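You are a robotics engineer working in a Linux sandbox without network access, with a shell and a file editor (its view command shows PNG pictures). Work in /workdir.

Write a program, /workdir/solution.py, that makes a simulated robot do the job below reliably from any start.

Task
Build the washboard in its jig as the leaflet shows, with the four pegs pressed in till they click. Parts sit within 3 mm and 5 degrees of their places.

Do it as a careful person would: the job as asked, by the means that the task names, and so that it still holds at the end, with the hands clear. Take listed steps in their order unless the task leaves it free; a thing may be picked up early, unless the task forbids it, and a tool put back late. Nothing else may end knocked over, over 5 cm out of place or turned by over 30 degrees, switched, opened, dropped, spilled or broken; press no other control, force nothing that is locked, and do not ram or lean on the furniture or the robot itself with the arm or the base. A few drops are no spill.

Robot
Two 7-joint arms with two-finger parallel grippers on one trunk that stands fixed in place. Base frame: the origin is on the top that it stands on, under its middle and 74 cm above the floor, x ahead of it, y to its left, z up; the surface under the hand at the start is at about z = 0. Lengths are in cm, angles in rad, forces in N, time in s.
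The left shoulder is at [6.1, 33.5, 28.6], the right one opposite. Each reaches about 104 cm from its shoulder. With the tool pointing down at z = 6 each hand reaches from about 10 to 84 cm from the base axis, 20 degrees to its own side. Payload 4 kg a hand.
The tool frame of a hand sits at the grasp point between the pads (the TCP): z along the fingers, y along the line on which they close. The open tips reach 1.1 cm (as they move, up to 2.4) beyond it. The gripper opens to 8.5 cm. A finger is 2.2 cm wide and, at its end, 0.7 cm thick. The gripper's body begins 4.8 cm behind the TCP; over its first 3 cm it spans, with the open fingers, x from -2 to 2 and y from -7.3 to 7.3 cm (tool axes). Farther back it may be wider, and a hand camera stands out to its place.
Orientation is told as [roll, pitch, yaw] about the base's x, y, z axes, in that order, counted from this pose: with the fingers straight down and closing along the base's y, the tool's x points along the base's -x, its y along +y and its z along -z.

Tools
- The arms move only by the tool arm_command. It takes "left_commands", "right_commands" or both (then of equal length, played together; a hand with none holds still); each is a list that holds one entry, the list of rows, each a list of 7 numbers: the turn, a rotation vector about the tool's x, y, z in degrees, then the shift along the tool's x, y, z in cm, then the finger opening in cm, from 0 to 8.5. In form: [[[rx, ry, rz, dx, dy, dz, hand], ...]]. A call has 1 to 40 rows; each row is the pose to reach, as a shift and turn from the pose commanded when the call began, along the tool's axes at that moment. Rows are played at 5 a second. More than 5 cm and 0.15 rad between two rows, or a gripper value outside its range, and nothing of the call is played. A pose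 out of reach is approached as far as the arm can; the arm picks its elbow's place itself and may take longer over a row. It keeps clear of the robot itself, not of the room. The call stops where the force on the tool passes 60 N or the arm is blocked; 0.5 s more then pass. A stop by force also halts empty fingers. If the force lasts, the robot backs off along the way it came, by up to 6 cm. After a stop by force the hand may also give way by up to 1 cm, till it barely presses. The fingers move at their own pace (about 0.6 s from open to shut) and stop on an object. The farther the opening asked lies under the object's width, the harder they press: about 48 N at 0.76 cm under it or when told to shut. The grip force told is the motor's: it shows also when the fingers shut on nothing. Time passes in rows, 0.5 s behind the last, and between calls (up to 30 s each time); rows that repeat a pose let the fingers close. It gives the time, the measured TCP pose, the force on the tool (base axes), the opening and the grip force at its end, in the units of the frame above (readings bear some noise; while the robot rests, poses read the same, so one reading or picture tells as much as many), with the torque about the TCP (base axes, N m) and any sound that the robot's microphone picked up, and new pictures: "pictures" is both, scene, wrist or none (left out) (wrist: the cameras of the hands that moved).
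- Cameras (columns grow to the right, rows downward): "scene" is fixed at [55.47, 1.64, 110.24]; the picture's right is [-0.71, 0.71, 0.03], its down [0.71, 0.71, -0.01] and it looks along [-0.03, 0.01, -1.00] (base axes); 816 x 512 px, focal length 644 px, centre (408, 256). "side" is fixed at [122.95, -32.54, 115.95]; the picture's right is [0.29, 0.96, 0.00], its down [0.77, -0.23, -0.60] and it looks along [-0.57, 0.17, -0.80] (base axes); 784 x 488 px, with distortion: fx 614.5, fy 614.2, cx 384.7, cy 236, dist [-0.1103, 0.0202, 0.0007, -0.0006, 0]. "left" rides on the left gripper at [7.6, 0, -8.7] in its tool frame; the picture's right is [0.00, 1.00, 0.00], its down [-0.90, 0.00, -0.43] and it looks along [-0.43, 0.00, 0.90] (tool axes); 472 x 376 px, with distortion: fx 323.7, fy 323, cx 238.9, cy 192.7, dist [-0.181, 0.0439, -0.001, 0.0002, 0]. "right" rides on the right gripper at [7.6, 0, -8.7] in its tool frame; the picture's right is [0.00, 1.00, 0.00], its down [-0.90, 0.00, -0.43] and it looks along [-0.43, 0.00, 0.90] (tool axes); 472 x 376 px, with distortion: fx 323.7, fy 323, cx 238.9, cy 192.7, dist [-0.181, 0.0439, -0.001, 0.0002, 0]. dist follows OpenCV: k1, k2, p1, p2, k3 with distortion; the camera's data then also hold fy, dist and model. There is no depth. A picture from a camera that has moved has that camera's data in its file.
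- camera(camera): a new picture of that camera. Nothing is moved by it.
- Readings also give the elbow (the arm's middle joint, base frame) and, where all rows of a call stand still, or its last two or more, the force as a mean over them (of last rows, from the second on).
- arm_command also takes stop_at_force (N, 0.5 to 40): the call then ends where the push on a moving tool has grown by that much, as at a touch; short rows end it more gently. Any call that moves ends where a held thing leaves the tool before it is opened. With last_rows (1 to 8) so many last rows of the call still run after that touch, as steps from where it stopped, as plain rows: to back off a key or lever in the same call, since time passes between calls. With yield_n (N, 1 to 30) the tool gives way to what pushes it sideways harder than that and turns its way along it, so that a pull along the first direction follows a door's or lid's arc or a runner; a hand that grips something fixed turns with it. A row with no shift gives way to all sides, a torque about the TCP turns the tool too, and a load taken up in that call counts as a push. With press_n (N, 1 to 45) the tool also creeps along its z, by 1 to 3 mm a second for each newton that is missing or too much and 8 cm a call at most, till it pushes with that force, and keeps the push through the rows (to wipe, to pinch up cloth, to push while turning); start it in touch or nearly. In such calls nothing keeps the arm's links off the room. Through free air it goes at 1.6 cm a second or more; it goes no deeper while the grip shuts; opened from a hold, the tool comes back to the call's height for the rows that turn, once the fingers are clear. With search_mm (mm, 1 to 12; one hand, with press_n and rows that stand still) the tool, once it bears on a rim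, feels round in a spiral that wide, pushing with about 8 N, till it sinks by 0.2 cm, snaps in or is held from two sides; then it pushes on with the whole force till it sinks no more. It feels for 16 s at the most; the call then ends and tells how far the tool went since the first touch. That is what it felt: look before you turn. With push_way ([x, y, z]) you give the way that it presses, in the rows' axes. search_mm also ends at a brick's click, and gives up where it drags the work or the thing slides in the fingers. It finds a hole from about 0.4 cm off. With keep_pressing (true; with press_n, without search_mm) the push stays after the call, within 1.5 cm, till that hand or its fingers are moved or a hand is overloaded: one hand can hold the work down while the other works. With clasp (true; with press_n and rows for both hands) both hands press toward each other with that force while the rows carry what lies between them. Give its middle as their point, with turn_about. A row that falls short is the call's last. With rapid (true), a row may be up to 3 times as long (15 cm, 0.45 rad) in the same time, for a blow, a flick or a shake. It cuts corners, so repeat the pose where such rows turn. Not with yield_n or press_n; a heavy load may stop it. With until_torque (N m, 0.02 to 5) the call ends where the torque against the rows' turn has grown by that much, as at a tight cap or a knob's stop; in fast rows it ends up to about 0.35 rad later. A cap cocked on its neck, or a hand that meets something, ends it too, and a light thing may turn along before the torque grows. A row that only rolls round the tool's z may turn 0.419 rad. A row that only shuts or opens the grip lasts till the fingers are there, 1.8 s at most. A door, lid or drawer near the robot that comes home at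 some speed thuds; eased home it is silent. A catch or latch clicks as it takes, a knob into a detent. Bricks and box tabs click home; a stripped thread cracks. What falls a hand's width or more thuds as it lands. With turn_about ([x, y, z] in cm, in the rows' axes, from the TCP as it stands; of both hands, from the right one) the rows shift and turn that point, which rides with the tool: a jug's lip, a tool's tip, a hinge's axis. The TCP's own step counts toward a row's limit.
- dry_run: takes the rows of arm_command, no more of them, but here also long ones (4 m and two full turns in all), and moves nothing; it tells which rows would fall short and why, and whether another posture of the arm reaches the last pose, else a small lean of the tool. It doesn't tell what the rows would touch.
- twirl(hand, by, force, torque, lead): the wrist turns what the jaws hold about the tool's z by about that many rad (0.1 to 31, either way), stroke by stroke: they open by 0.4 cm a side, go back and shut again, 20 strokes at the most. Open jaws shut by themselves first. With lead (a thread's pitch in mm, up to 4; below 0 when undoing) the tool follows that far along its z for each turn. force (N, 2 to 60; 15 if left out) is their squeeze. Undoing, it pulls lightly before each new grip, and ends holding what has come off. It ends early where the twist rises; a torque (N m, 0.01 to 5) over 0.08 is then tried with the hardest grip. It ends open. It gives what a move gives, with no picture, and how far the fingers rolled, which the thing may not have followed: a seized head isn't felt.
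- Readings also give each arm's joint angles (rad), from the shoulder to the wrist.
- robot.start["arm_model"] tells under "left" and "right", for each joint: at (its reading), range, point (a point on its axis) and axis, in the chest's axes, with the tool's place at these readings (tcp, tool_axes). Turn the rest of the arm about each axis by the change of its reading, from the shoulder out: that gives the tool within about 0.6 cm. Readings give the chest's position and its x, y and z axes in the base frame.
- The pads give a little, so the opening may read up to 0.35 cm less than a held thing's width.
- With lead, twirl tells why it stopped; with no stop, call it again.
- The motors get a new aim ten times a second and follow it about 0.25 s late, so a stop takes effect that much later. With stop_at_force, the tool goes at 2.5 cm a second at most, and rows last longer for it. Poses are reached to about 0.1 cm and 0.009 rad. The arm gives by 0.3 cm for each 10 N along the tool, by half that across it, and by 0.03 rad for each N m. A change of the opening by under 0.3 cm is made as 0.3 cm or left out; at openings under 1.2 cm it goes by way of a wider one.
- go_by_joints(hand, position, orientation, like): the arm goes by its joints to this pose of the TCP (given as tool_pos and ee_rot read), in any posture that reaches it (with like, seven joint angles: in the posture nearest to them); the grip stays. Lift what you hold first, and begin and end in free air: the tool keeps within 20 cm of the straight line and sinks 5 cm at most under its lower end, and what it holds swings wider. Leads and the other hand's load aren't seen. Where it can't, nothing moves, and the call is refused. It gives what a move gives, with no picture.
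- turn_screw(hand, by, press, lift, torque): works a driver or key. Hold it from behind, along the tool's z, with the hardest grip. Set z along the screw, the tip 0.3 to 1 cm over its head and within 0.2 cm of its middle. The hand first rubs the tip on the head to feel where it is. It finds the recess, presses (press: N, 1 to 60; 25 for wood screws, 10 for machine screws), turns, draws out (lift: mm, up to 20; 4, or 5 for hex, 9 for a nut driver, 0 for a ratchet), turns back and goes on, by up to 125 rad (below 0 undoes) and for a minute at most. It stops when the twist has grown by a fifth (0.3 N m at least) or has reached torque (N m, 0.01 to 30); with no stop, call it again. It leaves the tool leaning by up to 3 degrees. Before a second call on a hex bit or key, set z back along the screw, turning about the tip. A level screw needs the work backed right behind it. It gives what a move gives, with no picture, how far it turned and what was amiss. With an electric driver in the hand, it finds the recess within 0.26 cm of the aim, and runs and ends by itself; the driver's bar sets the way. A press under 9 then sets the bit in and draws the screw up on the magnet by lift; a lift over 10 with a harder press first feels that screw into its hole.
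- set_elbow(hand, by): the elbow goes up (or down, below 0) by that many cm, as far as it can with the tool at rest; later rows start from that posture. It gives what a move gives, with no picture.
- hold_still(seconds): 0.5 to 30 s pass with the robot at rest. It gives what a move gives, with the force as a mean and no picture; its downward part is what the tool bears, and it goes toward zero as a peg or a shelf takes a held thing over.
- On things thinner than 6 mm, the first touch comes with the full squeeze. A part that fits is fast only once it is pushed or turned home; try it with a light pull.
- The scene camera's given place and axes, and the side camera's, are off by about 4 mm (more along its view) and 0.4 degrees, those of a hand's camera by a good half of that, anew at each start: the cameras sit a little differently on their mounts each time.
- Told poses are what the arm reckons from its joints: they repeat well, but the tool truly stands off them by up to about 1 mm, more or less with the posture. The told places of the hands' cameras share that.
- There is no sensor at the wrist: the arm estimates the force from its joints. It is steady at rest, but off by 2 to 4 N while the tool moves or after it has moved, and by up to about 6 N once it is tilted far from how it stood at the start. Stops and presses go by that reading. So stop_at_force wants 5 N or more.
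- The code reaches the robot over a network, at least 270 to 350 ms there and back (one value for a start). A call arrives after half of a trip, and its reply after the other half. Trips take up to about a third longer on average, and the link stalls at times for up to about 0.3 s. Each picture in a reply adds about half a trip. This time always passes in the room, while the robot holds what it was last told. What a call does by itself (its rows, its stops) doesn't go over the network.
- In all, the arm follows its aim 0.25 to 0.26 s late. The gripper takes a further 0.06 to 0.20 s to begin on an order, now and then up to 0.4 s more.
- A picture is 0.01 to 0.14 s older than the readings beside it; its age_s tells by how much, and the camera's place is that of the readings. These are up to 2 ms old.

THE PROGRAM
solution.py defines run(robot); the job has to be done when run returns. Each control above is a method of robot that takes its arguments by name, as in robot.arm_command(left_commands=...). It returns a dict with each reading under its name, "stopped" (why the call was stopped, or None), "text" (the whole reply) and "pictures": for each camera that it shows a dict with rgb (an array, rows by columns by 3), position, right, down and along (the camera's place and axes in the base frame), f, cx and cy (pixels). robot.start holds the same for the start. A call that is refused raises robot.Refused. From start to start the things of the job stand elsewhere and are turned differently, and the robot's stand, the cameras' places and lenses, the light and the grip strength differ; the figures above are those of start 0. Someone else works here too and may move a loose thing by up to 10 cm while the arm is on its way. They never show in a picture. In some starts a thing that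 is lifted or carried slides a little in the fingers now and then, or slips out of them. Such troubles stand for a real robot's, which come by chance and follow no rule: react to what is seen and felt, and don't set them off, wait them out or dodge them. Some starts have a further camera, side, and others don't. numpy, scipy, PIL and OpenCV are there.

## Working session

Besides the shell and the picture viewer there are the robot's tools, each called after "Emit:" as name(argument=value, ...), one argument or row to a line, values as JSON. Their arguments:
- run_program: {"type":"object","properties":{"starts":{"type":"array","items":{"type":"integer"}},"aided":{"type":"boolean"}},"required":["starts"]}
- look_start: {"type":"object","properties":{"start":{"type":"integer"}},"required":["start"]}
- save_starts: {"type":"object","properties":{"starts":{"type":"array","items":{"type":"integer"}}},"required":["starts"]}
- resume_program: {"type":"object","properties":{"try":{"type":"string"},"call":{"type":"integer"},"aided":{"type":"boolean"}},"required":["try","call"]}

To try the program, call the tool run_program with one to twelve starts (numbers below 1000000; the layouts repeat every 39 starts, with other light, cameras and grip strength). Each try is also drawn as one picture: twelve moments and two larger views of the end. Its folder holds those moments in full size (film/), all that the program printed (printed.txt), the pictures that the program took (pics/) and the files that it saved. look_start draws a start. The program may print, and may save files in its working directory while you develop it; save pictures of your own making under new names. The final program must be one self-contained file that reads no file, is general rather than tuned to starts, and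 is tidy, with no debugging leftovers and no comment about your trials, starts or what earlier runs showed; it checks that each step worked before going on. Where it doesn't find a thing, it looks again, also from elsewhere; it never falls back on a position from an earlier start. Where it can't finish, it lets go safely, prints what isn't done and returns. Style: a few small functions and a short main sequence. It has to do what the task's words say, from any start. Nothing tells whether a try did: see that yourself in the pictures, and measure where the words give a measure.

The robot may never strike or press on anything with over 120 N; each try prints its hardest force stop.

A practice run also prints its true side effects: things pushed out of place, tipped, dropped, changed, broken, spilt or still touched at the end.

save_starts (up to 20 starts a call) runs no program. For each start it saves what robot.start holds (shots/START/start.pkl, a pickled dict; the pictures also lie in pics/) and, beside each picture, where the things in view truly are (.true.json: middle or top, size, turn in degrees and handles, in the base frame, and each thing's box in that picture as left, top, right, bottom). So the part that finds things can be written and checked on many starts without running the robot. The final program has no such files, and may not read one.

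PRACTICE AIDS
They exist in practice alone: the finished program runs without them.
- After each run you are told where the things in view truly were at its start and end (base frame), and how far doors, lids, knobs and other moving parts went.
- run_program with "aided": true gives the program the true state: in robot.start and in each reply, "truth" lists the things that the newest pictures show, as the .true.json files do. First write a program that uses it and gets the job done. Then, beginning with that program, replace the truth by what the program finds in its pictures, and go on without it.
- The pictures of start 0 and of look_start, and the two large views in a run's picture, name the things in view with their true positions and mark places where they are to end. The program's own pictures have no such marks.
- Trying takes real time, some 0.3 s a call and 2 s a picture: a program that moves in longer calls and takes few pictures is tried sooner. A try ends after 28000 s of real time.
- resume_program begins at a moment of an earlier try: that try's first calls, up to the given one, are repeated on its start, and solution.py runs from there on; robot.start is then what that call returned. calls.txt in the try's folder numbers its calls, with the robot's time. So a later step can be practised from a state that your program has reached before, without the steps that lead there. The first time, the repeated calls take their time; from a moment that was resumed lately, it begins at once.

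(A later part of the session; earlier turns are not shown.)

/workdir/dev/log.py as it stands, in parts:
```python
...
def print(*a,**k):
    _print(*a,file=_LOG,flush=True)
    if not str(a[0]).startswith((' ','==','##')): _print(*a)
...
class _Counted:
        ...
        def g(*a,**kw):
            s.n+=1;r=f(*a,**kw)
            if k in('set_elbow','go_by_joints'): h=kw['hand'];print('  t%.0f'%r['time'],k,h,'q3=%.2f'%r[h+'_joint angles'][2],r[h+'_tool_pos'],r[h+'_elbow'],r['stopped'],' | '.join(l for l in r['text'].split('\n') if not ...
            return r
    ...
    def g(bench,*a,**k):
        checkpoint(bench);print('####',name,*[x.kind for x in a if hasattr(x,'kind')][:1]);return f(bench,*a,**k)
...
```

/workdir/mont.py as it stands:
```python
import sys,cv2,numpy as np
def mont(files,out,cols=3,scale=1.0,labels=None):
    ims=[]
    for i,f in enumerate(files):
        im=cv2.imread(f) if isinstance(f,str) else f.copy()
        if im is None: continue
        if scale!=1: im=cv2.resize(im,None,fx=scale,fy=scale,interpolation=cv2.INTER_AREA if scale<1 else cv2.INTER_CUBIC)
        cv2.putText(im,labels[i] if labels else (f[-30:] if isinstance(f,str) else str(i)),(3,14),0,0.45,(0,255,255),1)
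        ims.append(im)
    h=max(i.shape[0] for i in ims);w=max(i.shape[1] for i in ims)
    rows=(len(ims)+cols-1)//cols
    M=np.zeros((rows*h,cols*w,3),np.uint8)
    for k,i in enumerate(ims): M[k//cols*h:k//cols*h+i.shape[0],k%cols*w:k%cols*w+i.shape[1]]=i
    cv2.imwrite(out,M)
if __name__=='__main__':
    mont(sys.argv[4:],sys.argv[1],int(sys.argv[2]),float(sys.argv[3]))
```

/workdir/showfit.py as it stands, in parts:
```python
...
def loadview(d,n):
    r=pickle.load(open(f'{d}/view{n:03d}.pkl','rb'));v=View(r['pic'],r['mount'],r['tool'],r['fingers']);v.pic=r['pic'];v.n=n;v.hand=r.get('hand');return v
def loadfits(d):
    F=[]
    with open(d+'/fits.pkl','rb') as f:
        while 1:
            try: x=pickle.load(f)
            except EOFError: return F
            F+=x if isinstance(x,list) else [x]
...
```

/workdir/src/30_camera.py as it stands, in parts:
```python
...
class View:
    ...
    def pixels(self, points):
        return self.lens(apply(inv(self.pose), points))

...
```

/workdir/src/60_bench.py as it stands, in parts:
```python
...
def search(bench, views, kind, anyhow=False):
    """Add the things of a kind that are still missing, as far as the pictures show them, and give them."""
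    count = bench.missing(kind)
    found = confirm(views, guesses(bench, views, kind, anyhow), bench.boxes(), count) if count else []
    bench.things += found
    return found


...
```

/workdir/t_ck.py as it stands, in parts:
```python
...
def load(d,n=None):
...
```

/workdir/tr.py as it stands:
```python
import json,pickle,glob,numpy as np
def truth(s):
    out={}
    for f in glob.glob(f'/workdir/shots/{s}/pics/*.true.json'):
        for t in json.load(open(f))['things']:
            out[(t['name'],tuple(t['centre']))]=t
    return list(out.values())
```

```bash
cd /workdir
for s in 59 42 52 43; do echo "=== $s"; grep -n -E "FOUND peg|NOTFOUND|PICK peg|SETDOWN|AT \[|^[a-z]|####" runs/028_start$s/log.txt | awk '/FOUND peg/{f=1} f' | sed 's/views \[[^]]*\]//; s/delta.*//; s/  */ /g' | cut -c1-190 | head -60; done
```

```text
=== 59
430: FOUND peg fallen [44.25 -41.25 0.20 | 0.0 0.0 0.0] axis [0. 0. 1.] score/odds [(3.03, 3.03)]
431: FOUND peg fallen [39.59 -28.92 2.30 | 0.0 0.0 0.0] axis [0. 0. 1.] score/odds [(2.81, 2.81)]
432: FOUND peg fallen [61.92 -28.59 1.10 | 0.0 0.0 0.0] axis [0. 0. 1.] score/odds [(2.63, 2.63)]
433: FOUND peg fallen [44.25 -39.92 2.30 | 0.0 0.0 0.0] axis [0. 0. 1.] score/odds [(2.58, 2.58)]
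437:#### start_peg peg
446: fit#97 peg AT [ 44.25 -41.25 0.8 ] axis [ 0.24 0.97 -0. ] sup 0.88 -> [44.19 -41.43 0.94 | -58.9 75.3 58.9] 
447: PICK peg right slant 90 w3.1 [44.19 -41.43 0.94 | -58.9 75.3 58.9] [44.13 -41.67 2.54 | lean -0.0 0.0 yaw 76.0]
459: SETDOWN peg [60.62 -4.39 1.74 | 65.9 71.4 -65.9]
474: fit#102 peg AT [60.66 -4.99 2.09] axis [ 0.08 -1. -0. ] sup 0.96 -> [60.70 -4.47 1.72 | 66.1 71.3 -66.1] 
475: PICK peg right slant 90 w3.1 [60.70 -4.47 1.72 | 66.1 71.3 -66.1] [60.76 -5.27 3.32 | lean 0.0 0.0 yaw 94.3]
509:#### press peg
519:#### start_peg peg
524: fit#110 peg AT [ 39.59 -28.92 2.9 ] axis [ 0. -0. 1.] sup 1.00 -> [39.46 -29.16 2.18 | 0.0 0.0 45.7] 
525: PICK peg right slant 0 w3.1 [39.46 -29.16 2.18 | 0.0 0.0 45.7] [39.46 -29.16 4.68 | lean 0.0 0.0 yaw 165.7]
553:#### press peg
564:#### start_peg peg
568: fit#118 peg AT [ 61.92 -28.59 1.7 ] axis [-0.88 0.47 -0. ] sup 0.68 -> [62.38 -29.04 0.94 | -111.5 28.0 111.5] 
569: PICK peg right slant 90 w3.1 [62.38 -29.04 0.94 | -111.5 28.0 111.5] [62.23 -28.36 2.92 | lean -13.2 7.1 yaw 151.8]
580: SETDOWN peg [60.62 -4.39 1.74 | 57.7 81.7 -76.9]
593: fit#123 peg AT [60.66 -4.95 1.75] axis [ 0.08 -1. -0. ] sup 0.96 -> [60.64 -4.39 1.72 | 65.9 71.4 -65.9] 
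594: PICK peg right slant 75 w3.1 [60.64 -4.39 1.72 | 65.9 71.4 -65.9] [60.74 -5.70 3.61 | lean 15.0 1.2 yaw 94.5]
630:#### press peg
640:#### start_peg peg
644: fit#131 peg AT [ 44.25 -39.92 2.9 ] axis [-0.65 0.47 -0.61] sup 0.27 -> [45.98 -38.66 0.71 | -141.4 45.6 70.1] 
645:the peg is not where it was
650:#### survey
687: FOUND peg fallen [49.25 -21.25 1.10 | 0.0 0.0 0.0] axis [0. 0. 1.] score/odds [(2.01, 2.01)]
691:#### start_peg peg
697: fit#144 peg AT [ 49.25 -21.25 1.7 ] axis [ 0. -0. -1.] sup 0.50 -> [48.40 -22.25 1.74 | 147.4 103.4 -0.0] 
698:the peg is not where it was
705:#### survey
747: FOUND peg fallen [57.25 -30.59 1.10 | 0.0 0.0 0.0] axis [0. 0. 1.] score/odds [(1.92, 1.92)]
751:#### start_peg peg
755: fit#157 peg AT [ 57.25 -30.59 1.7 ] axis [ 0.8 -0.6 -0. ] sup 0.76 -> [55.96 -30.87 0.35 | 28.9 86.6 -28.9] 
758:there is no peg that a hand can take to its place
763:#### survey
801: FOUND peg fallen [57.25 -30.59 1.10 | 0.0 0.0 0.0] axis [0. 0. 1.] score/odds [(2.0, 2.0)]
805:#### start_peg peg
809: fit#170 peg AT [ 57.25 -30.59 1.7 ] axis [-0.94 -0.35 0. ] sup 0.47 -> [57.17 -30.54 1.72 | 116.0 21.2 -116.0] 
810:the peg is not where it was
814:#### survey
853: FOUND peg fallen [43.25 -22.25 0.20 | 0.0 0.0 0.0] axis [0. 0. 1.] score/odds [(1.63, 1.63)]
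857:#### start_peg peg
861: fit#183 peg AT [ 43.25 -22.25 0.8 ] axis [-0.99 -0.11 0.09] sup 0.56 -> [43.49 -20.51 0.44 | 118.1 6.5 -129.5] 
864:there is no peg that a hand can take to its place
873:#### survey
911: FOUND peg fallen [43.25 -21.92 1.10 | 0.0 0.0 0.0] axis [0. 0. 1.] score/odds [(1.67, 1.67)]
915:#### start_peg peg
925: fit#196 peg AT [ 43.25 -21.92 1.7 ] axis [-0. 0. -1.] sup 0.63 -> [43.30 -22.93 1.76 | -179.9 -6.2 0.0] 
928:there is no peg that a hand can take to its place
932:not in place: 1 x peg
=== 42
568: FOUND peg fallen [48.25 -35.89 0.20 | 0.0 0.0 0.0] axis [0. 0. 1.] score/odds [(2.96, 2.96)]
569: FOUND peg fallen [34.92 -24.23 2.30 | 0.0 0.0 0.0] axis [0. 0. 1.] score/odds [(2.59, 2.59)]
570: FOUND peg fallen [32.58 -19.89 1.10 | 0.0 0.0 0.0] axis [0. 0. 1.] score/odds [(2.56, 2.56)]
571: FOUND peg fallen [44.25 -16.56 0.20 | 0.0 0.0 0.0] axis [0. 0. 1.] score/odds [(2.03, 2.03)]
575:#### start_peg peg
579: fit#121 peg AT [ 48.25 -35.89 0.8 ] axis [-0.45 0.89 0. ] sup 0.87 -> [48.59 -36.08 0.94 | -88.5 54.5 88.5] 
580: PICK peg right slant 120 w2.2 [48.59 -36.08 0.94 | -88.5 54.5 88.5] [48.85 -36.59 2.71 | lean 26.8 13.5 yaw 116.8]
595: SETDOWN peg [56.17 0.89 2.44 | 73.5 60.1 -55.4]
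607: fit#126 peg AT [56.24 0.27 2.43] axis [ 0. 0. -1.] sup 0.99 -> [56.68 -1.47 1.88 | -179.7 10.5 -0.0] 
608: PICK peg left slant 135 w3.1 [56.68 -1.47 1.88 | -179.7 10.5 -0.0] [56.79 -0.52 3.37 | lean -44.7 5.3 yaw 83.3]
627: SETDOWN peg [56.17 0.89 2.44 | -3.9 125.5 -125.5]
641: fit#131 peg AT [56.26 0.3 2.47] axis [-0. -0. -1.] sup 0.99 -> [56.30 -1.64 1.88 | 161.2 80.1 -0.0] 
642: PICK peg left slant 135 w3.1 [56.30 -1.64 1.88 | 161.2 80.1 -0.0] [56.66 -0.76 3.37 | lean -41.7 17.0 yaw 67.8]
656: SETDOWN peg [56.17 0.89 2.44 | 64.5 -78.9 82.7]
671: fit#136 peg AT [56.22 0.27 2.36] axis [-0.06 -1. 0. ] sup 0.92 -> [55.47 0.91 1.72 | 71.9 67.5 -72.0] 
672: PICK peg left slant 75 w3.1 [55.47 0.91 1.72 | 71.9 67.5 -72.0] [55.39 -0.40 3.61 | lean 15.0 -1.0 yaw 86.4]
703:#### press peg
714:#### start_peg peg
723: fit#144 peg AT [ 34.92 -24.23 2.9 ] axis [0. 0. 1.] sup 0.97 -> [34.91 -24.54 2.18 | -0.0 0.0 -78.7] 
724: PICK peg left slant 0 w3.1 [34.91 -24.54 2.18 | -0.0 0.0 -78.7] [34.95 -23.85 4.68 | lean -0.0 0.0 yaw -93.7]
726:the left arm has no free way
733:#### survey
773: FOUND peg fallen [32.25 -19.89 1.10 | 0.0 0.0 0.0] axis [0. 0. 1.] score/odds [(2.73, 2.73)]
774: FOUND peg fallen [34.92 -24.56 2.30 | 0.0 0.0 0.0] axis [0. 0. 1.] score/odds [(2.57, 2.57)]
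775: FOUND peg fallen [44.25 -16.23 1.10 | 0.0 0.0 0.0] axis [0. 0. 1.] score/odds [(2.11, 2.11)]
779:#### start_peg peg
784: fit#157 peg AT [ 32.25 -19.89 1.7 ] axis [ 1. -0.02 0. ] sup 0.79 -> [31.88 -20.02 0.94 | 1.0 90.0 -1.0] 
785: PICK peg right slant 90 w3.1 [31.88 -20.02 0.94 | 1.0 90.0 -1.0] [32.34 -19.50 2.92 | lean -15.0 0.3 yaw -1.3]
797: SETDOWN peg [56.17 0.91 1.74 | 73.5 60.1 -55.4]
799:the peg slipped out of the hand
811:#### survey
848: FOUND peg fallen [34.92 -24.56 2.30 | 0.0 0.0 0.0] axis [0. 0. 1.] score/odds [(2.51, 2.51)]
849: FOUND peg fallen [30.27 -8.98 0.20 | 0.0 0.0 0.0] axis [0. 0. 1.] score/odds [(2.31, 2.31)]
850: FOUND peg fallen [44.27 -16.31 0.20 | 0.0 0.0 0.0] axis [0. 0. 1.] score/odds [(2.18, 2.18)]
854:#### start_peg peg
860: fit#173 peg AT [ 34.92 -24.56 2.9 ] axis [ 0. -0. 1.] sup 1.00 -> [34.95 -24.55 2.18 | 0.0 0.0 38.3] 
861: PICK peg left slant 0 w3.1 [34.95 -24.55 2.18 | 0.0 0.0 38.3] [35.37 -23.99 4.68 | lean 0.0 0.0 yaw -126.7]
906:#### press peg
916:#### start_peg peg
921: fit#182 peg AT [30.27 -8.98 0.8 ] axis [ 1. 0.04 -0. ] sup 0.86 -> [30.23 -8.94 0.94 | -1.8 90.0 1.8] 
922: PICK peg left slant 90 w3.1 [30.23 -8.94 0.94 | -1.8 90.0 1.8] [31.03 -8.91 2.54 | lean -0.0 0.0 yaw 2.3]
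931: SETDOWN peg [56.16 0.90 1.74 | 66.7 70.9 -66.7]
947: fit#187 peg AT [56.24 0.27 1.75] axis [ 0.06 -1. 0. ] sup 0.92 -> [56.32 0.85 1.72 | 66.7 70.9 -66.7] 
948: PICK peg left slant 75 w3.1 [56.32 0.85 1.72 | 66.7 70.9 -66.7] [56.40 -0.47 3.61 | lean 15.0 0.9 yaw 93.5]
981:#### press peg
990:#### start_peg peg
1001: fit#195 peg AT [ 44.27 -16.31 0.8 ] axis [ 0. -0. -1.] sup 0.92 -> [44.19 -16.43 1.52 | 162.1 78.3 0.0] 
1004:there is no peg that a hand can take to its place
1008:#### survey
1047: FOUND peg fallen [44.27 -16.31 0.20 | 0.0 0.0 0.0] axis [0. 0. 1.] score/odds [(2.12, 2.12)]
1051:#### start_peg peg
1055: fit#208 peg AT [ 44.27 -16.31 0.8 ] axis [ 0. -0. -1.] sup 0.90 -> [44.21 -16.53 1.66 | 173.0 49.8 0.0] 
1058:there is no peg that a hand can take to its place
1062:#### survey
1099: FOUND peg fallen [44.27 -16.31 0.20 | 0.0 0.0 0.0] axis [0. 0. 1.] score/odds [(2.2, 2.2)]
1103:#### start_peg peg
1107: fit#221 peg AT [ 44.27 -16.31 0.8 ] axis [ 0. -0. -1.] sup 1.00 -> [44.20 -16.45 1.54 | 179.8 -7.5 0.0] 
1110:there is no peg that a hand can take to its place
1114:#### survey
1151: FOUND peg fallen [44.27 -16.31 0.20 | 0.0 0.0 0.0] axis [0. 0. 1.] score/odds [(2.2, 2.2)]
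=== 52
437: FOUND peg fallen [53.49 -24.06 0.20 | 0.0 0.0 0.0] axis [0. 0. 1.] score/odds [(3.2, 3.2)]
438: FOUND peg fallen [39.82 -29.39 2.30 | 0.0 0.0 0.0] axis [0. 0. 1.] score/odds [(2.98, 2.98)]
439: FOUND peg fallen [46.16 -25.39 0.20 | 0.0 0.0 0.0] axis [0. 0. 1.] score/odds [(2.82, 2.82)]
440: FOUND peg fallen [59.16 -27.06 1.10 | 0.0 0.0 0.0] axis [0. 0. 1.] score/odds [(2.74, 2.74)]
444:#### start_peg peg
448: fit#97 peg AT [ 53.49 -24.06 0.8 ] axis [ 0. 0. -1.] sup 0.75 -> [53.54 -24.10 1.10 | -176.3 -36.4 -0.0] 
449: PICK peg left slant 120 w3.1 [53.54 -24.10 1.10 | -176.3 -36.4 -0.0] [54.06 -22.78 2.28 | lean -55.8 22.1 yaw 68.4]
471: SETDOWN peg [61.73 -3.53 2.44 | 44.4 -100.6 102.5]
489: fit#102 peg AT [61.74 -4.1 2.27] axis [ 0.13 -0.99 0. ] sup 0.92 -> [61.78 -3.28 1.72 | 64.0 72.5 -64.0] 
490: PICK peg right slant 90 w3.1 [61.78 -3.28 1.72 | 64.0 72.5 -64.0] [61.88 -4.08 3.32 | lean -0.0 -0.0 yaw 97.2]
528:#### press peg
539:#### start_peg peg
544: fit#110 peg AT [ 39.82 -29.39 2.9 ] axis [ 0. -0. 1.] sup 1.00 -> [39.93 -29.45 2.20 | 0.0 0.0 33.1] 
545: PICK peg right slant 0 w3.1 [39.93 -29.45 2.20 | 0.0 0.0 33.1] [39.93 -29.45 4.70 | lean 0.0 0.0 yaw 63.1]
574:#### press peg
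588:#### start_peg peg
592: fit#118 peg AT [ 46.16 -25.39 0.8 ] axis [ 0.89 -0.46 0. ] sup 0.90 -> [45.88 -25.04 0.94 | 21.5 88.1 -21.5] 
593: PICK peg right slant 90 w3.5 [45.88 -25.04 0.94 | 21.5 88.1 -21.5] [45.74 -25.32 2.88 | lean 26.6 -13.8 yaw -117.5]
606: SETDOWN peg [61.73 -3.53 1.74 | 50.0 91.3 -88.9]
618: fit#123 peg AT [61.84 -4.18 1.75] axis [ 0.03 -1. -0. ] sup 0.86 -> [61.45 -3.66 1.72 | 67.9 70.1 -67.9] 
619: PICK peg right slant 75 w3.1 [61.45 -3.66 1.72 | 67.9 70.1 -67.9] [61.49 -4.98 3.61 | lean 15.0 0.5 yaw 91.8]
650:#### press peg
662:#### start_peg peg
666: fit#131 peg AT [ 59.16 -27.06 1.7 ] axis [0.9 0.43 0. ] sup 0.77 -> [58.89 -27.34 1.74 | -19.8 88.4 19.8] 
667: PICK peg right slant 90 w3.5 [58.89 -27.34 1.74 | -19.8 88.4 19.8] [58.78 -27.10 3.45 | lean 13.6 6.4 yaw -64.8]
677:the peg has moved
686:#### survey
724: FOUND peg fallen [59.16 -27.06 1.10 | 0.0 0.0 0.0] axis [0. 0. 1.] score/odds [(2.74, 2.74)]
728:#### start_peg peg
732: fit#145 peg AT [ 59.16 -27.06 1.7 ] axis [0.94 0.3 0.15] sup 0.91 -> [58.62 -28.08 0.86 | -12.5 80.7 14.5] 
735:there is no peg that a hand can take to its place
745:#### survey
784: FOUND peg fallen [59.16 -27.06 1.10 | 0.0 0.0 0.0] axis [0. 0. 1.] score/odds [(2.64, 2.64)]
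788:#### start_peg peg
792: fit#158 peg AT [ 59.16 -27.06 1.7 ] axis [0.78 0.58 0.23] sup 0.87 -> [58.74 -27.97 0.58 | -24.3 74.0 30.6] 
795:there is no peg that a hand can take to its place
805:#### survey
845: FOUND peg fallen [59.16 -27.06 1.10 | 0.0 0.0 0.0] axis [0. 0. 1.] score/odds [(2.73, 2.73)]
849:#### start_peg peg
853: fit#171 peg AT [ 59.16 -27.06 1.7 ] axis [0.95 0.29 0.14] sup 1.00 -> [58.69 -28.07 0.97 | -12.3 81.3 14.2] 
856:there is no peg that a hand can take to its place
867:#### survey
907: FOUND peg fallen [59.16 -27.06 1.10 | 0.0 0.0 0.0] axis [0. 0. 1.] score/odds [(2.62, 2.62)]
911:#### start_peg peg
915: fit#184 peg AT [ 59.16 -27.06 1.7 ] axis [0.78 0.59 0.19] sup 0.70 -> [58.68 -27.81 0.50 | -25.4 75.9 30.9] 
918:there is no peg that a hand can take to its place
928:#### survey
966: FOUND peg fallen [59.16 -27.06 1.10 | 0.0 0.0 0.0] axis [0. 0. 1.] score/odds [(2.68, 2.68)]
970:#### start_peg peg
974: fit#197 peg AT [ 59.16 -27.06 1.7 ] axis [0.94 0.32 0.12] sup 1.00 -> [58.62 -28.06 0.86 | -13.8 82.1 15.6] 
977:there is no peg that a hand can take to its place
985:not in place: 1 x peg
=== 43
441: FOUND peg fallen [39.95 -29.33 2.30 | 0.0 0.0 0.0] axis [0. 0. 1.] score/odds [(2.97, 2.97)]
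442: FOUND peg fallen [53.62 -40.67 0.20 | 0.0 0.0 0.0] axis [0. 0. 1.] score/odds [(2.69, 2.69)]
443: FOUND peg fallen [59.29 -29.33 2.30 | 0.0 0.0 0.0] axis [0. 0. 1.] score/odds [(2.68, 2.68)]
444: FOUND peg fallen [35.62 -33.33 1.10 | 0.0 0.0 0.0] axis [0. 0. 1.] score/odds [(2.39, 2.39)]
448:#### start_peg peg
455: fit#97 peg AT [ 39.95 -29.33 2.9 ] axis [-0. -0. 1.] sup 1.00 -> [39.95 -29.46 2.20 | 0.0 -0.0 22.5] 
456: PICK peg right slant 0 w3.1 [39.95 -29.46 2.20 | 0.0 -0.0 22.5] [39.95 -29.46 4.70 | lean 0.0 -0.0 yaw -22.5]
470:the peg slipped out of the hand
478:#### survey
515: FOUND peg fallen [45.95 -24.33 0.20 | 0.0 0.0 0.0] axis [0. 0. 1.] score/odds [(2.97, 2.97)]
516: FOUND peg fallen [59.29 -29.33 2.30 | 0.0 0.0 0.0] axis [0. 0. 1.] score/odds [(2.5, 2.5)]
517: FOUND peg fallen [53.77 -40.87 0.20 | 0.0 0.0 0.0] axis [0. 0. 1.] score/odds [(2.37, 2.37)]
518: FOUND peg fallen [35.77 -33.87 0.20 | 0.0 0.0 0.0] axis [0. 0. 1.] score/odds [(2.36, 2.36)]
522:#### start_peg peg
533: fit#113 peg AT [ 45.95 -24.33 0.8 ] axis [-0. -0. -1.] sup 0.96 -> [45.96 -24.36 1.10 | 177.5 29.8 -0.0] 
534: PICK peg right slant 135 w3.1 [45.96 -24.36 1.10 | 177.5 29.8 -0.0] [46.27 -25.26 2.59 | lean 42.5 14.7 yaw -71.0]
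550: SETDOWN peg [63.08 -2.94 2.45 | 0.8 126.9 126.9]
567: fit#118 peg AT [63.08 -2.36 2.4 ] axis [ 0.2 0.86 -0.46] sup 0.90 -> [62.16 -2.29 1.98 | -77.1 96.7 46.7] 
568: PICK peg left slant 90 w3.1 [62.16 -2.29 1.98 | -77.1 96.7 46.7] [62.46 -0.98 3.58 | lean -26.9 6.2 yaw -102.9]
581: SETDOWN peg [63.08 -2.94 1.75 | -68.7 69.6 68.7]
593: fit#123 peg AT [63.16 -2.33 1.76] axis [ 0.02 1. -0. ] sup 0.93 -> [63.16 -2.95 1.72 | -68.6 69.7 68.6] 
594: PICK peg left slant 75 w3.1 [63.16 -2.95 1.72 | -68.6 69.7 68.6] [63.18 -1.64 3.61 | lean -15.0 0.2 yaw -90.9]
628:#### press peg
647:#### start_peg peg
651: fit#131 peg AT [ 59.29 -29.33 2.9 ] axis [0. 0. 1.] sup 1.00 -> [59.11 -29.38 2.20 | -0.0 0.0 -91.9] 
652: PICK peg right slant 0 w3.1 [59.11 -29.38 2.20 | -0.0 0.0 -91.9] [59.11 -29.38 4.70 | lean -0.0 0.0 yaw -136.9]
681:#### press peg
692:#### start_peg peg
696: fit#139 peg AT [ 53.77 -40.87 0.8 ] axis [ 0.57 -0.81 -0.11] sup 0.65 -> [53.41 -40.20 1.00 | 45.7 88.1 -40.9] 
697: PICK peg right slant 90 w3.1 [53.41 -40.20 1.00 | 45.7 88.1 -40.9] [53.16 -40.76 2.96 | lean 13.7 -8.7 yaw 124.3]
707: SETDOWN peg [63.08 -2.94 1.75 | -75.3 58.5 57.6]
720: fit#144 peg AT [63.07 -2.33 1.83] axis [0.02 1. 0. ] sup 0.97 -> [62.56 -2.98 1.72 | -68.6 69.7 68.6] 
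721: PICK peg left slant 75 w3.1 [62.56 -2.98 1.72 | -68.6 69.7 68.6] [62.58 -1.67 3.61 | lean -15.0 0.2 yaw 89.1]
734:the peg has moved
744:#### survey
781: FOUND peg fallen [63.95 -9.00 1.10 | 0.0 0.0 0.0] axis [0. 0. 1.] score/odds [(3.09, 3.09)]
782: FOUND peg fallen [49.22 -21.32 0.20 | 0.0 0.0 0.0] axis [0. 0. 1.] score/odds [(2.2, 2.2)]
786:#### start_peg peg
790: fit#158 peg AT [63.95 -9. 1.7 ] axis [-0. 0. -1.] sup 1.00 -> [64.11 -9.15 2.59 | 23.8 -178.4 -0.0] 
791: PICK peg right slant 120 w3.1 [64.11 -9.15 2.59 | 23.8 -178.4 -0.0] [64.57 -10.86 3.17 | lean 57.9 15.7 yaw -74.8]
804: SETDOWN peg [63.06 -2.96 1.75 | -90.0 0.6 -0.6]
821: fit#163 peg AT [63.11 -2.38 2.03] axis [ 0.02 1. -0. ] sup 0.89 -> [63.08 -2.72 1.72 | -68.5 69.8 68.5] 
822: PICK peg left slant 30 w3.1 [63.08 -2.72 1.72 | -68.5 69.8 68.5] [63.12 -0.67 3.05 | lean -60.0 1.2 yaw 88.9]
858:#### press peg
867:#### start_peg peg
873: fit#171 peg AT [ 49.22 -21.32 0.8 ] axis [ 0. -0. -1.] sup 0.96 -> [49.16 -21.22 1.38 | 179.5 13.6 0.0] 
876:there is no peg that a hand can take to its place
880:#### survey
918: FOUND peg fallen [49.22 -21.32 0.20 | 0.0 0.0 0.0] axis [0. 0. 1.] score/odds [(2.18, 2.18)]
922:#### start_peg peg
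926: fit#184 peg AT [ 49.22 -21.32 0.8 ] axis [-1. 0.06 -0. ] sup 0.71 -> [48.65 -21.58 0.27 | -125.6 3.6 125.6] 
929:there is no peg that a hand can take to its place
934:#### survey
970: FOUND peg fallen [49.22 -21.32 0.20 | 0.0 0.0 0.0] axis [0. 0. 1.] score/odds [(2.21, 2.21)]
974:#### start_peg peg
978: fit#197 peg AT [ 49.22 -21.32 0.8 ] axis [-0.97 0.23 0. ] sup 0.86 -> [48.87 -21.64 0.55 | -120.2 14.1 120.2] 
981:there is no peg that a hand can take to its place
986:#### survey
1023: FOUND peg fallen [35.62 -33.67 0.20 | 0.0 0.0 0.0] axis [0. 0. 1.] score/odds [(2.24, 2.24)]
1027:#### start_peg peg
```

```bash
cd /workdir && cat showfit.py; cat ckpt.py; cat offline.py; python3 showfit.py 3 110 028_start42:195 028_start43:171 028_start59:196 028_start59:157 028_start59:170 028_start52:131 028_start52:145 028_start52:171
```

```text
import sys,pickle,numpy as np,cv2,glob,os
from offline import *
def loadview(d,n):
    r=pickle.load(open(f'{d}/view{n:03d}.pkl','rb'));v=View(r['pic'],r['mount'],r['tool'],r['fingers']);v.pic=r['pic'];v.n=n;v.hand=r.get('hand');return v
def loadfits(d):
    F=[]
    with open(d+'/fits.pkl','rb') as f:
        while 1:
            try: x=pickle.load(f)
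            except EOFError: return F
            F+=x if isinstance(x,list) else [x]
def rundir(a):
    r,s=a.split('/') if '/' in a else (a,'*')
    return glob.glob(f'/workdir/runs/{r}_start{s}')[0]
def draw(v,items,z=2,im=None,crop=None):
    if im is None: im=cv2.resize(bgr(v.pic['rgb']),None,fx=z,fy=z,interpolation=cv2.INTER_CUBIC)
    P=[]
    for th,pose,boxes in items:
        _,e=sighting(v,th,pose,boxes)
        if not len(e): continue
        uv,n,w=nearest_edges(v,e,inv(v.pose)@pose,2);p=v.pixels(apply(pose,e[:,0]));P.append(p)
        for a,b,c in zip(p,uv,w):
            cv2.circle(im,tuple(((a+.5)*z*16-8).astype(int)),20,(0,255,0) if np.linalg.norm(a-b)<.8 and c>.2 else (255,0,255),-1,cv2.LINE_AA,4)
    if crop and P:
        P=np.concatenate(P);c=((P.min(0)+P.max(0))/2*z).astype(int);h=crop//2
        c=np.clip(c,h,np.array(im.shape[1::-1])-h);im=im[c[1]-h:c[1]+h,c[0]-h:c[0]+h]
    return im
if __name__=='__main__':
    # showfit.py zoom crop RUN/START:fit[+fit][@viewindex] ...
    z=float(sys.argv[1]);crop=int(sys.argv[2]);ims=[];L=[]
    for a in sys.argv[3:]:
        r,f=a.split(':');d=rundir(r);F=loadfits(d);f,_,vi=f.partition('@')
        fs=[F[int(k)-1] for k in f.split('+')]
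        for n in ([fs[0]['views'][int(vi)]] if vi else fs[0]['views'][:3]):
            ims.append(draw(loadview(d,n),[(Thing(f['kind'],f['pose']),f['pose'],f['boxes']) for f in fs],z,crop=crop));L.append(a+' v%d'%n)
    mont(ims,'/workdir/v/a.png',min(len(ims),max(1,1560//ims[0].shape[1])),1,L)
"""dev: a Bench from a checkpoint of a logged run"""
from showfit import *
import re
def bench_at(d,n):
    st=pickle.load(open(f'{d}/ck{n:03d}.pkl','rb'));s=int(d.split('start')[1]);b=Bench(Fake(s))
    vars(b).update(st.get('bench',{}))
    for k in('refuted','hints'): setattr(b,k,[Thing(*x) for x in getattr(b,k)])
    for k,x in st['things']:
        t=Thing(k,x['pose']);vars(t).update(x);b.things.append(t)
    for a,x in zip(b.arms,st['arms']):
        vars(a).update(x);a.load=None if x['load'] is None else b.things[x['load']]
    return b
def surveys(d):
    """(checkpoint, first view number) of each survey"""
    L=open(d+'/log.txt').read().split('\n');out=[]
    for i,l in enumerate(L):
        if l.startswith('#### survey'):
            ck=int(L[i-1].split()[2]);V=[]
            for m in L[i+1:]:
                if m.startswith('####'): break
                x=re.search(r'views \[([\d, ]+)\]',m)
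                if x and (v:=eval(x[1])) not in V: V.append(v)
            out.append((ck,V))
    return out
"""dev helpers: the program's code in a namespace + fake robot from saved starts"""
import sys,pickle,numpy as np,cv2,glob,os,time
exec(''.join(open(f).read() for f in sorted(glob.glob('/workdir/src/[0-9]*.py'))))
from tr import truth
from mont import mont
np.set_printoptions(precision=2,suppress=True,linewidth=200)
class Fake:
    Refused=Exception
    def __init__(s,n): s.start=pickle.load(open(f'/workdir/shots/{n%39}/start.pkl','rb'))
NAMES={'washboard jig':'jig','washboard leg':'leg','washboard rail':'rail','washboard leaflet':'leaflet','rail board':'rail tray','leg board':'leg tray'}
def true_poses(s):
    out=[]
    for t in truth(s%39):
        k=NAMES.get(t['name'],t['name']);c=list(t['centre'])
        if k in('jig','leaflet','rail tray','leg tray','panel board','pen pot'): c[2]=0
        out.append((k,level(*c,np.radians(t['yaw'])),t))
    return out
def bgr(im): return np.clip(im,0,255).astype(np.uint8)[:,:,::-1].copy()
def survey_views(d,tag='survey',mounts=None):
    V=[]
    for r in pickle.load(open(d+'/survey.pkl','rb')):
        if tag in (None,r['tag']):
            v=View(r['pic'],mounts[r['hand']] if mounts else np.eye(4),r['tool'],placed(r['tool'],finger_boxes(r['gap'])));v.hand=r['hand'];v.pic=r['pic'];V.append(v)
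    return V
def calib(views,things,others=[],verbose=False):
    x=np.zeros(6+3*len(things))
    def poses(x): return [t.pose@level(*x[6+3*k:8+3*k],0,x[8+3*k]) for k,t in enumerate(things)]
    for reaches in ((6,4),(3,2),(2,2)):
        P=poses(x)
        for v in views: v.pose=v.told@twist(x[:6])
        items=[(v,k,sighting(v,t,P[k],[b for o in things+others if o is not t for b in o.boxes()])) for v in views for k,t in enumerate(things)]
        items=[i for i in items if len(i[2][1])>10]
        def pf(x):
            M=twist(x[:6]);P=poses(x)
            return [inv(v.told@M)@P[k] for v,k,_ in items]
        x,sup=align([i[2] for i in items],pf,[.25]*3+[.005]*3+[.3,.3,.03]*len(things),x,reaches)
    return x,supTraceback (most recent call last):
  File "/workdir/showfit.py", line 32, in <module>
    r,f=a.split(':');d=rundir(r);F=loadfits(d);f,_,vi=f.partition('@')
                       ~~~~~~^^^
  File "/workdir/showfit.py", line 14, in rundir
    return glob.glob(f'/workdir/runs/{r}_start{s}')[0]
           ~~~~~~~~~~~~~~~~~~~~~~~~~~~~~~~~~~~~~~~~^^^
IndexError: list index out of range
```

```bash
cd /workdir && python3 showfit.py 2 250 028/42:195 028/43:171 028/59:196 028/59:157 028/59:170 028/52:131 028/52:145 028/52:171
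```

```text
(no output)
```

View /workdir/v/a.png

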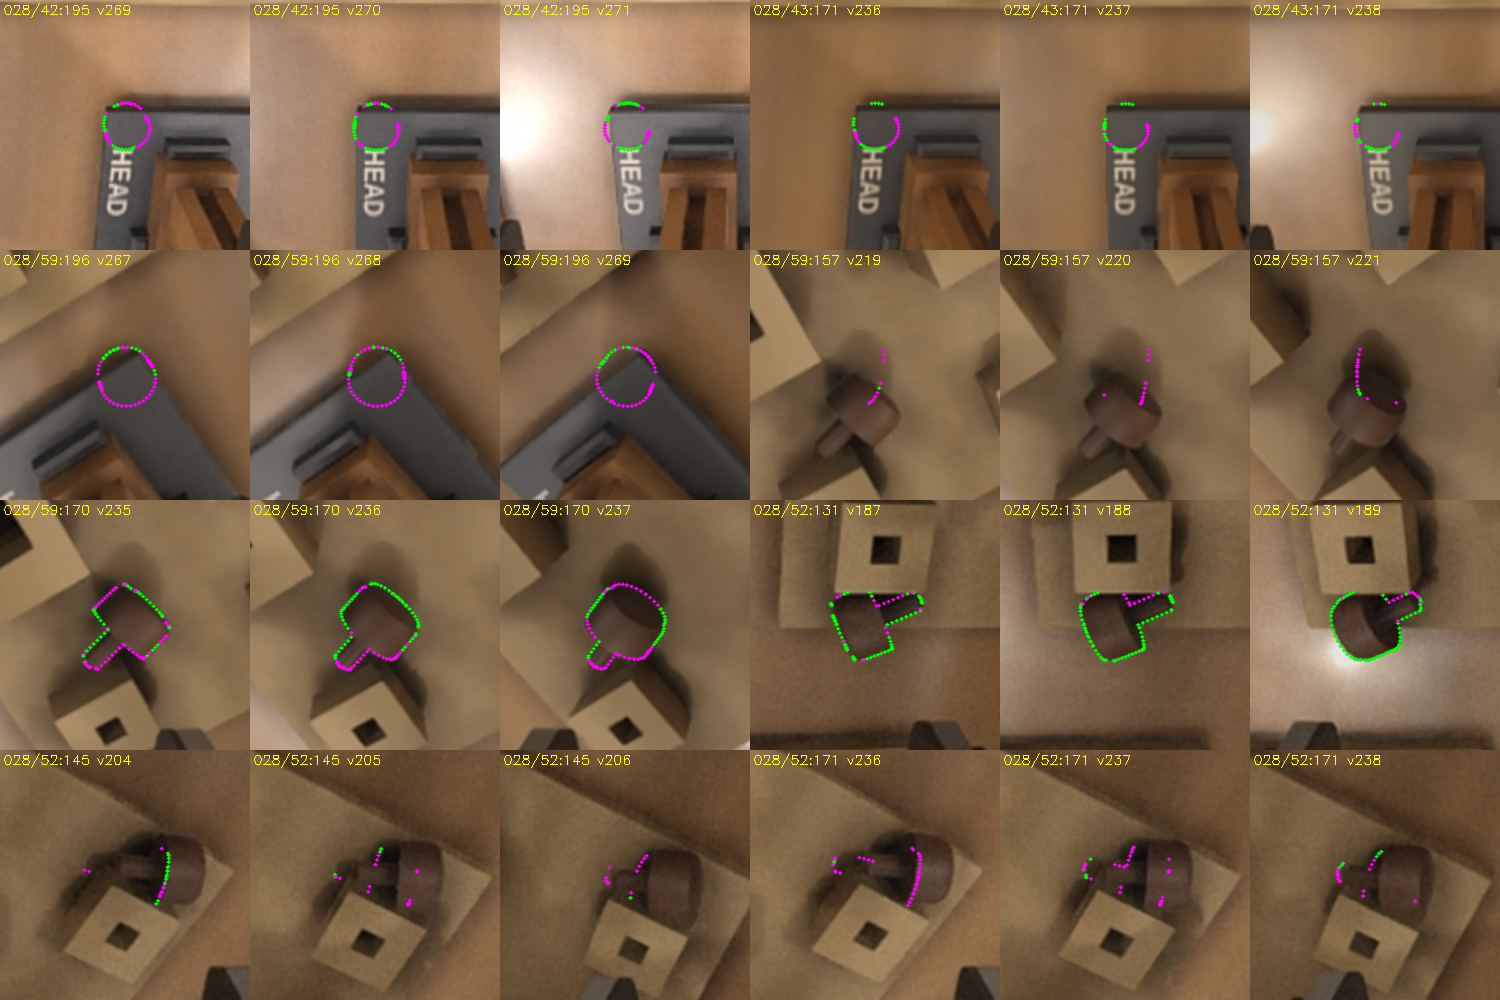

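```bash
cd /workdir && ls runs/028_start59 | grep -v -E "^(view|ck)" ; cat > t_pegset.py <<'E'
"""collect all close peg looks of logged runs -> v/pegset.pkl"""
from ckpt import *
S=[]
for d in sorted(glob.glob('runs/02[68]_start*')+glob.glob('runs/029_start*')+glob.glob('runs/03*_start*')):
    if not os.path.exists(d+'/fits.pkl'): continue
    F=loadfits(d);s=int(d.split('start')[1]);T=[np.array(t['centre']) for t in truth(s%39) if t['name']=='peg']
    L=open(d+'/log.txt').read().split('\n');down=None
    for l in L:
        m=re.search(r'SETDOWN peg \[([-\d. ]+)\|',l)
        if m: down=np.array(m[1].split(),float)
        if l.startswith('####') : down=None
        m=re.search(r'fit#(\d+) pegAT|fit#(\d+) peg AT',l)
        if m:
            k=int(m[1] or m[2]);f=F[k-1];near=f['prior'][:3,3];t=min(T,key=lambda t:norm((t-near)[:2]))
            S.append(dict(d=d,k=k,views=f['views'],near=near,boxes=f['boxes'],old=(f['pose'],f['sup']),true=t if norm((t-near)[:2])<2.3 else None,down=down))
pickle.dump(S,open('v/pegset.pkl','wb'));print(len(S),sum(s['true'] is not None for s in S),sum(s['down'] is not None for s in S))
for i,s in enumerate(S):
    if s['true'] is not None and (norm(s['old'][0][:3,3]-s['true'])>.25 or s['old'][1]<.7) or s['true'] is None and s['down'] is None: print(i,s['d'][5:],s['k'],s['near'],s['true'],s['old'][0][:3,3],'%.2f'%s['old'][1])
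E
OMP_NUM_THREADS=1 python3 t_pegset.py
```

```text
calls.txt
film
film.png
fits.pkl
log.txt
pics
printed.txt
solution.py
140 91 27
4 026_start39 135 [57.05  0.91  1.7 ] None [56.96  0.6   1.72] 0.89
5 026_start39 143 [ 86.05 -45.75   0.8 ] None [ 86.68 -45.82   1.28] 0.20
6 026_start39 150 [ 69.39 -18.42   1.7 ] [ 69.9 -18.6   1.8] [ 69.45 -18.29   1.72] 0.81
16 026_start40 237 [ 39.05 -13.5    1.7 ] None [ 39.32 -12.45   2.54] 0.43
20 026_start44 210 [ 62.44 -14.51   0.8 ] [ 62.6 -14.7   1.2] [ 62.58 -14.47   1.1 ] 0.92
26 026_start44 249 [ 69.78 -14.18   2.9 ] [ 69.6 -14.4   2.2] [ 69.63 -14.15   2.18] 0.93
30 026_start46 142 [ 56.51 -30.63   1.7 ] [ 57.1 -30.6   1.8] [ 56.5  -30.34   1.72] 0.89
37 026_start47 153 [ 86.41 -45.8    0.8 ] None [ 88.16 -44.51   1.31] 0.26
39 026_start47 168 [ 68.08 -16.46   1.7 ] [ 67.2 -16.3   1.8] [ 67.79 -16.75   1.72] 0.80
45 026_start50 127 [ 56.42 -29.72   1.7 ] [ 56.7 -29.6   1.8] [ 56.18 -29.91   1.72] 0.79
55 028_start41 127 [ 31.57 -25.4    0.8 ] None [ 31.44 -25.28   0.94] 0.98
56 028_start41 135 [ 60.24 -32.06   1.7 ] [ 60.  -31.6   1.7] [ 59.5  -30.46   0.47] 0.72
58 028_start41 162 [ 60.29 -31.85   1.7 ] [ 60.  -31.6   1.7] [ 59.84 -31.62   1.72] 0.70
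67 028_start42 182 [30.27 -8.98  0.8 ] None [30.23 -8.94  0.94] 0.86
69 028_start42 195 [ 44.27 -16.31   0.8 ] None [ 44.19 -16.43   1.52] 0.92
70 028_start42 208 [ 44.27 -16.31   0.8 ] None [ 44.21 -16.53   1.66] 0.90
71 028_start42 221 [ 44.27 -16.31   0.8 ] None [ 44.2  -16.45   1.54] 1.00
72 028_start42 234 [ 44.27 -16.31   0.8 ] None [ 44.21 -16.4    1.46] 0.90
73 028_start42 247 [ 44.27 -16.31   0.8 ] None [ 44.16 -16.53   1.76] 1.00
74 028_start42 260 [ 44.27 -16.31   0.8 ] None [ 44.19 -15.9    1.48] 1.00
76 028_start43 113 [ 45.95 -24.33   0.8 ] None [ 45.96 -24.36   1.1 ] 0.96
80 028_start43 139 [ 53.77 -40.87   0.8 ] [ 53.4 -40.1   1. ] [ 53.41 -40.2    1.  ] 0.65
82 028_start43 158 [63.95 -9.    1.7 ] None [64.11 -9.15  2.59] 1.00
84 028_start43 171 [ 49.22 -21.32   0.8 ] None [ 49.16 -21.22   1.38] 0.96
85 028_start43 184 [ 49.22 -21.32   0.8 ] None [ 48.65 -21.58   0.27] 0.71
86 028_start43 197 [ 49.22 -21.32   0.8 ] None [ 48.87 -21.64   0.55] 0.86
88 028_start43 223 [ 49.22 -21.32   0.8 ] None [ 48.31 -21.24  -0.3 ] 1.00
112 028_start52 145 [ 59.16 -27.06   1.7 ] [ 58.8 -27.2   1.8] [ 58.62 -28.08   0.86] 0.91
113 028_start52 158 [ 59.16 -27.06   1.7 ] [ 58.8 -27.2   1.8] [ 58.74 -27.97   0.58] 0.87
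114 028_start52 171 [ 59.16 -27.06   1.7 ] [ 58.8 -27.2   1.8] [ 58.69 -28.07   0.97] 1.00
115 028_start52 184 [ 59.16 -27.06   1.7 ] [ 58.8 -27.2   1.8] [ 58.68 -27.81   0.5 ] 0.70
116 028_start52 197 [ 59.16 -27.06   1.7 ] [ 58.8 -27.2   1.8] [ 58.62 -28.06   0.86] 1.00
120 028_start56 134 [ 54.14 -25.22   0.8 ] [ 54.1 -25.4   1.2] [ 54.08 -25.19   1.2 ] 0.66
122 028_start56 147 [ 49.14 -21.22   0.8 ] None [ 49.01 -21.49   1.66] 0.52
123 028_start56 160 [ 60.14 -31.55   1.7 ] [ 61.  -31.8   1.8] [ 60.55 -31.78   1.72] 0.72
128 028_start59 118 [ 61.92 -28.59   1.7 ] [ 62.4 -29.    1. ] [ 62.38 -29.04   0.94] 0.68
130 028_start59 131 [ 44.25 -39.92   2.9 ] [ 44.2 -41.4   1. ] [ 45.98 -38.66   0.71] 0.27
131 028_start59 144 [ 49.25 -21.25   1.7 ] None [ 48.4  -22.25   1.74] 0.50
132 028_start59 157 [ 57.25 -30.59   1.7 ] [ 57.1 -30.1   1.8] [ 55.96 -30.87   0.35] 0.76
133 028_start59 170 [ 57.25 -30.59   1.7 ] [ 57.1 -30.1   1.8] [ 57.17 -30.54   1.72] 0.47
134 028_start59 183 [ 43.25 -22.25   0.8 ] None [ 43.49 -20.51   0.44] 0.56
135 028_start59 196 [ 43.25 -21.92   1.7 ] None [ 43.3  -22.93   1.76] 0.63
```

```bash
cd /workdir && cat > t_pegchroma.py <<'E'
from ckpt import *
S=pickle.load(open('v/pegset.pkl','rb'));ims=[];L=[]
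for i in map(int,sys.argv[1:]):
    s=S[i];v=loadview(s['d'],s['views'][1]);c=v.pixels(s['near'][None])[0].astype(int);h=55
    c=np.clip(c,h,np.array(v.rgb.shape[1::-1])-h);cr=lambda im:cv2.resize(im[c[1]-h:c[1]+h,c[0]-h:c[0]+h],None,fx=1.75,fy=1.75,interpolation=cv2.INTER_CUBIC)
    lg=np.log(v.rgb+2);g=lambda x,sc:cv2.cvtColor(np.clip(128+(x-np.median(x))*sc,0,255).astype(np.uint8),cv2.COLOR_GRAY2BGR)
    ims+=[cr(bgr(v.pic['rgb']*1.5)),cr(g(lg[...,2]-lg[...,1],300)),cr(g(lg[...,0]-lg[...,1],400)),cr(g(lg@np.float32([1,-2,1]),280))];L+=[str(i),'B/G','R/G','RB/GG']
mont(ims,'v/a.png',8,1,L)
E
OMP_NUM_THREADS=1 python3 t_pegchroma.py 133 112 56 69 120 128 80 123 39 45 20 26
```

```text
(no output)
```

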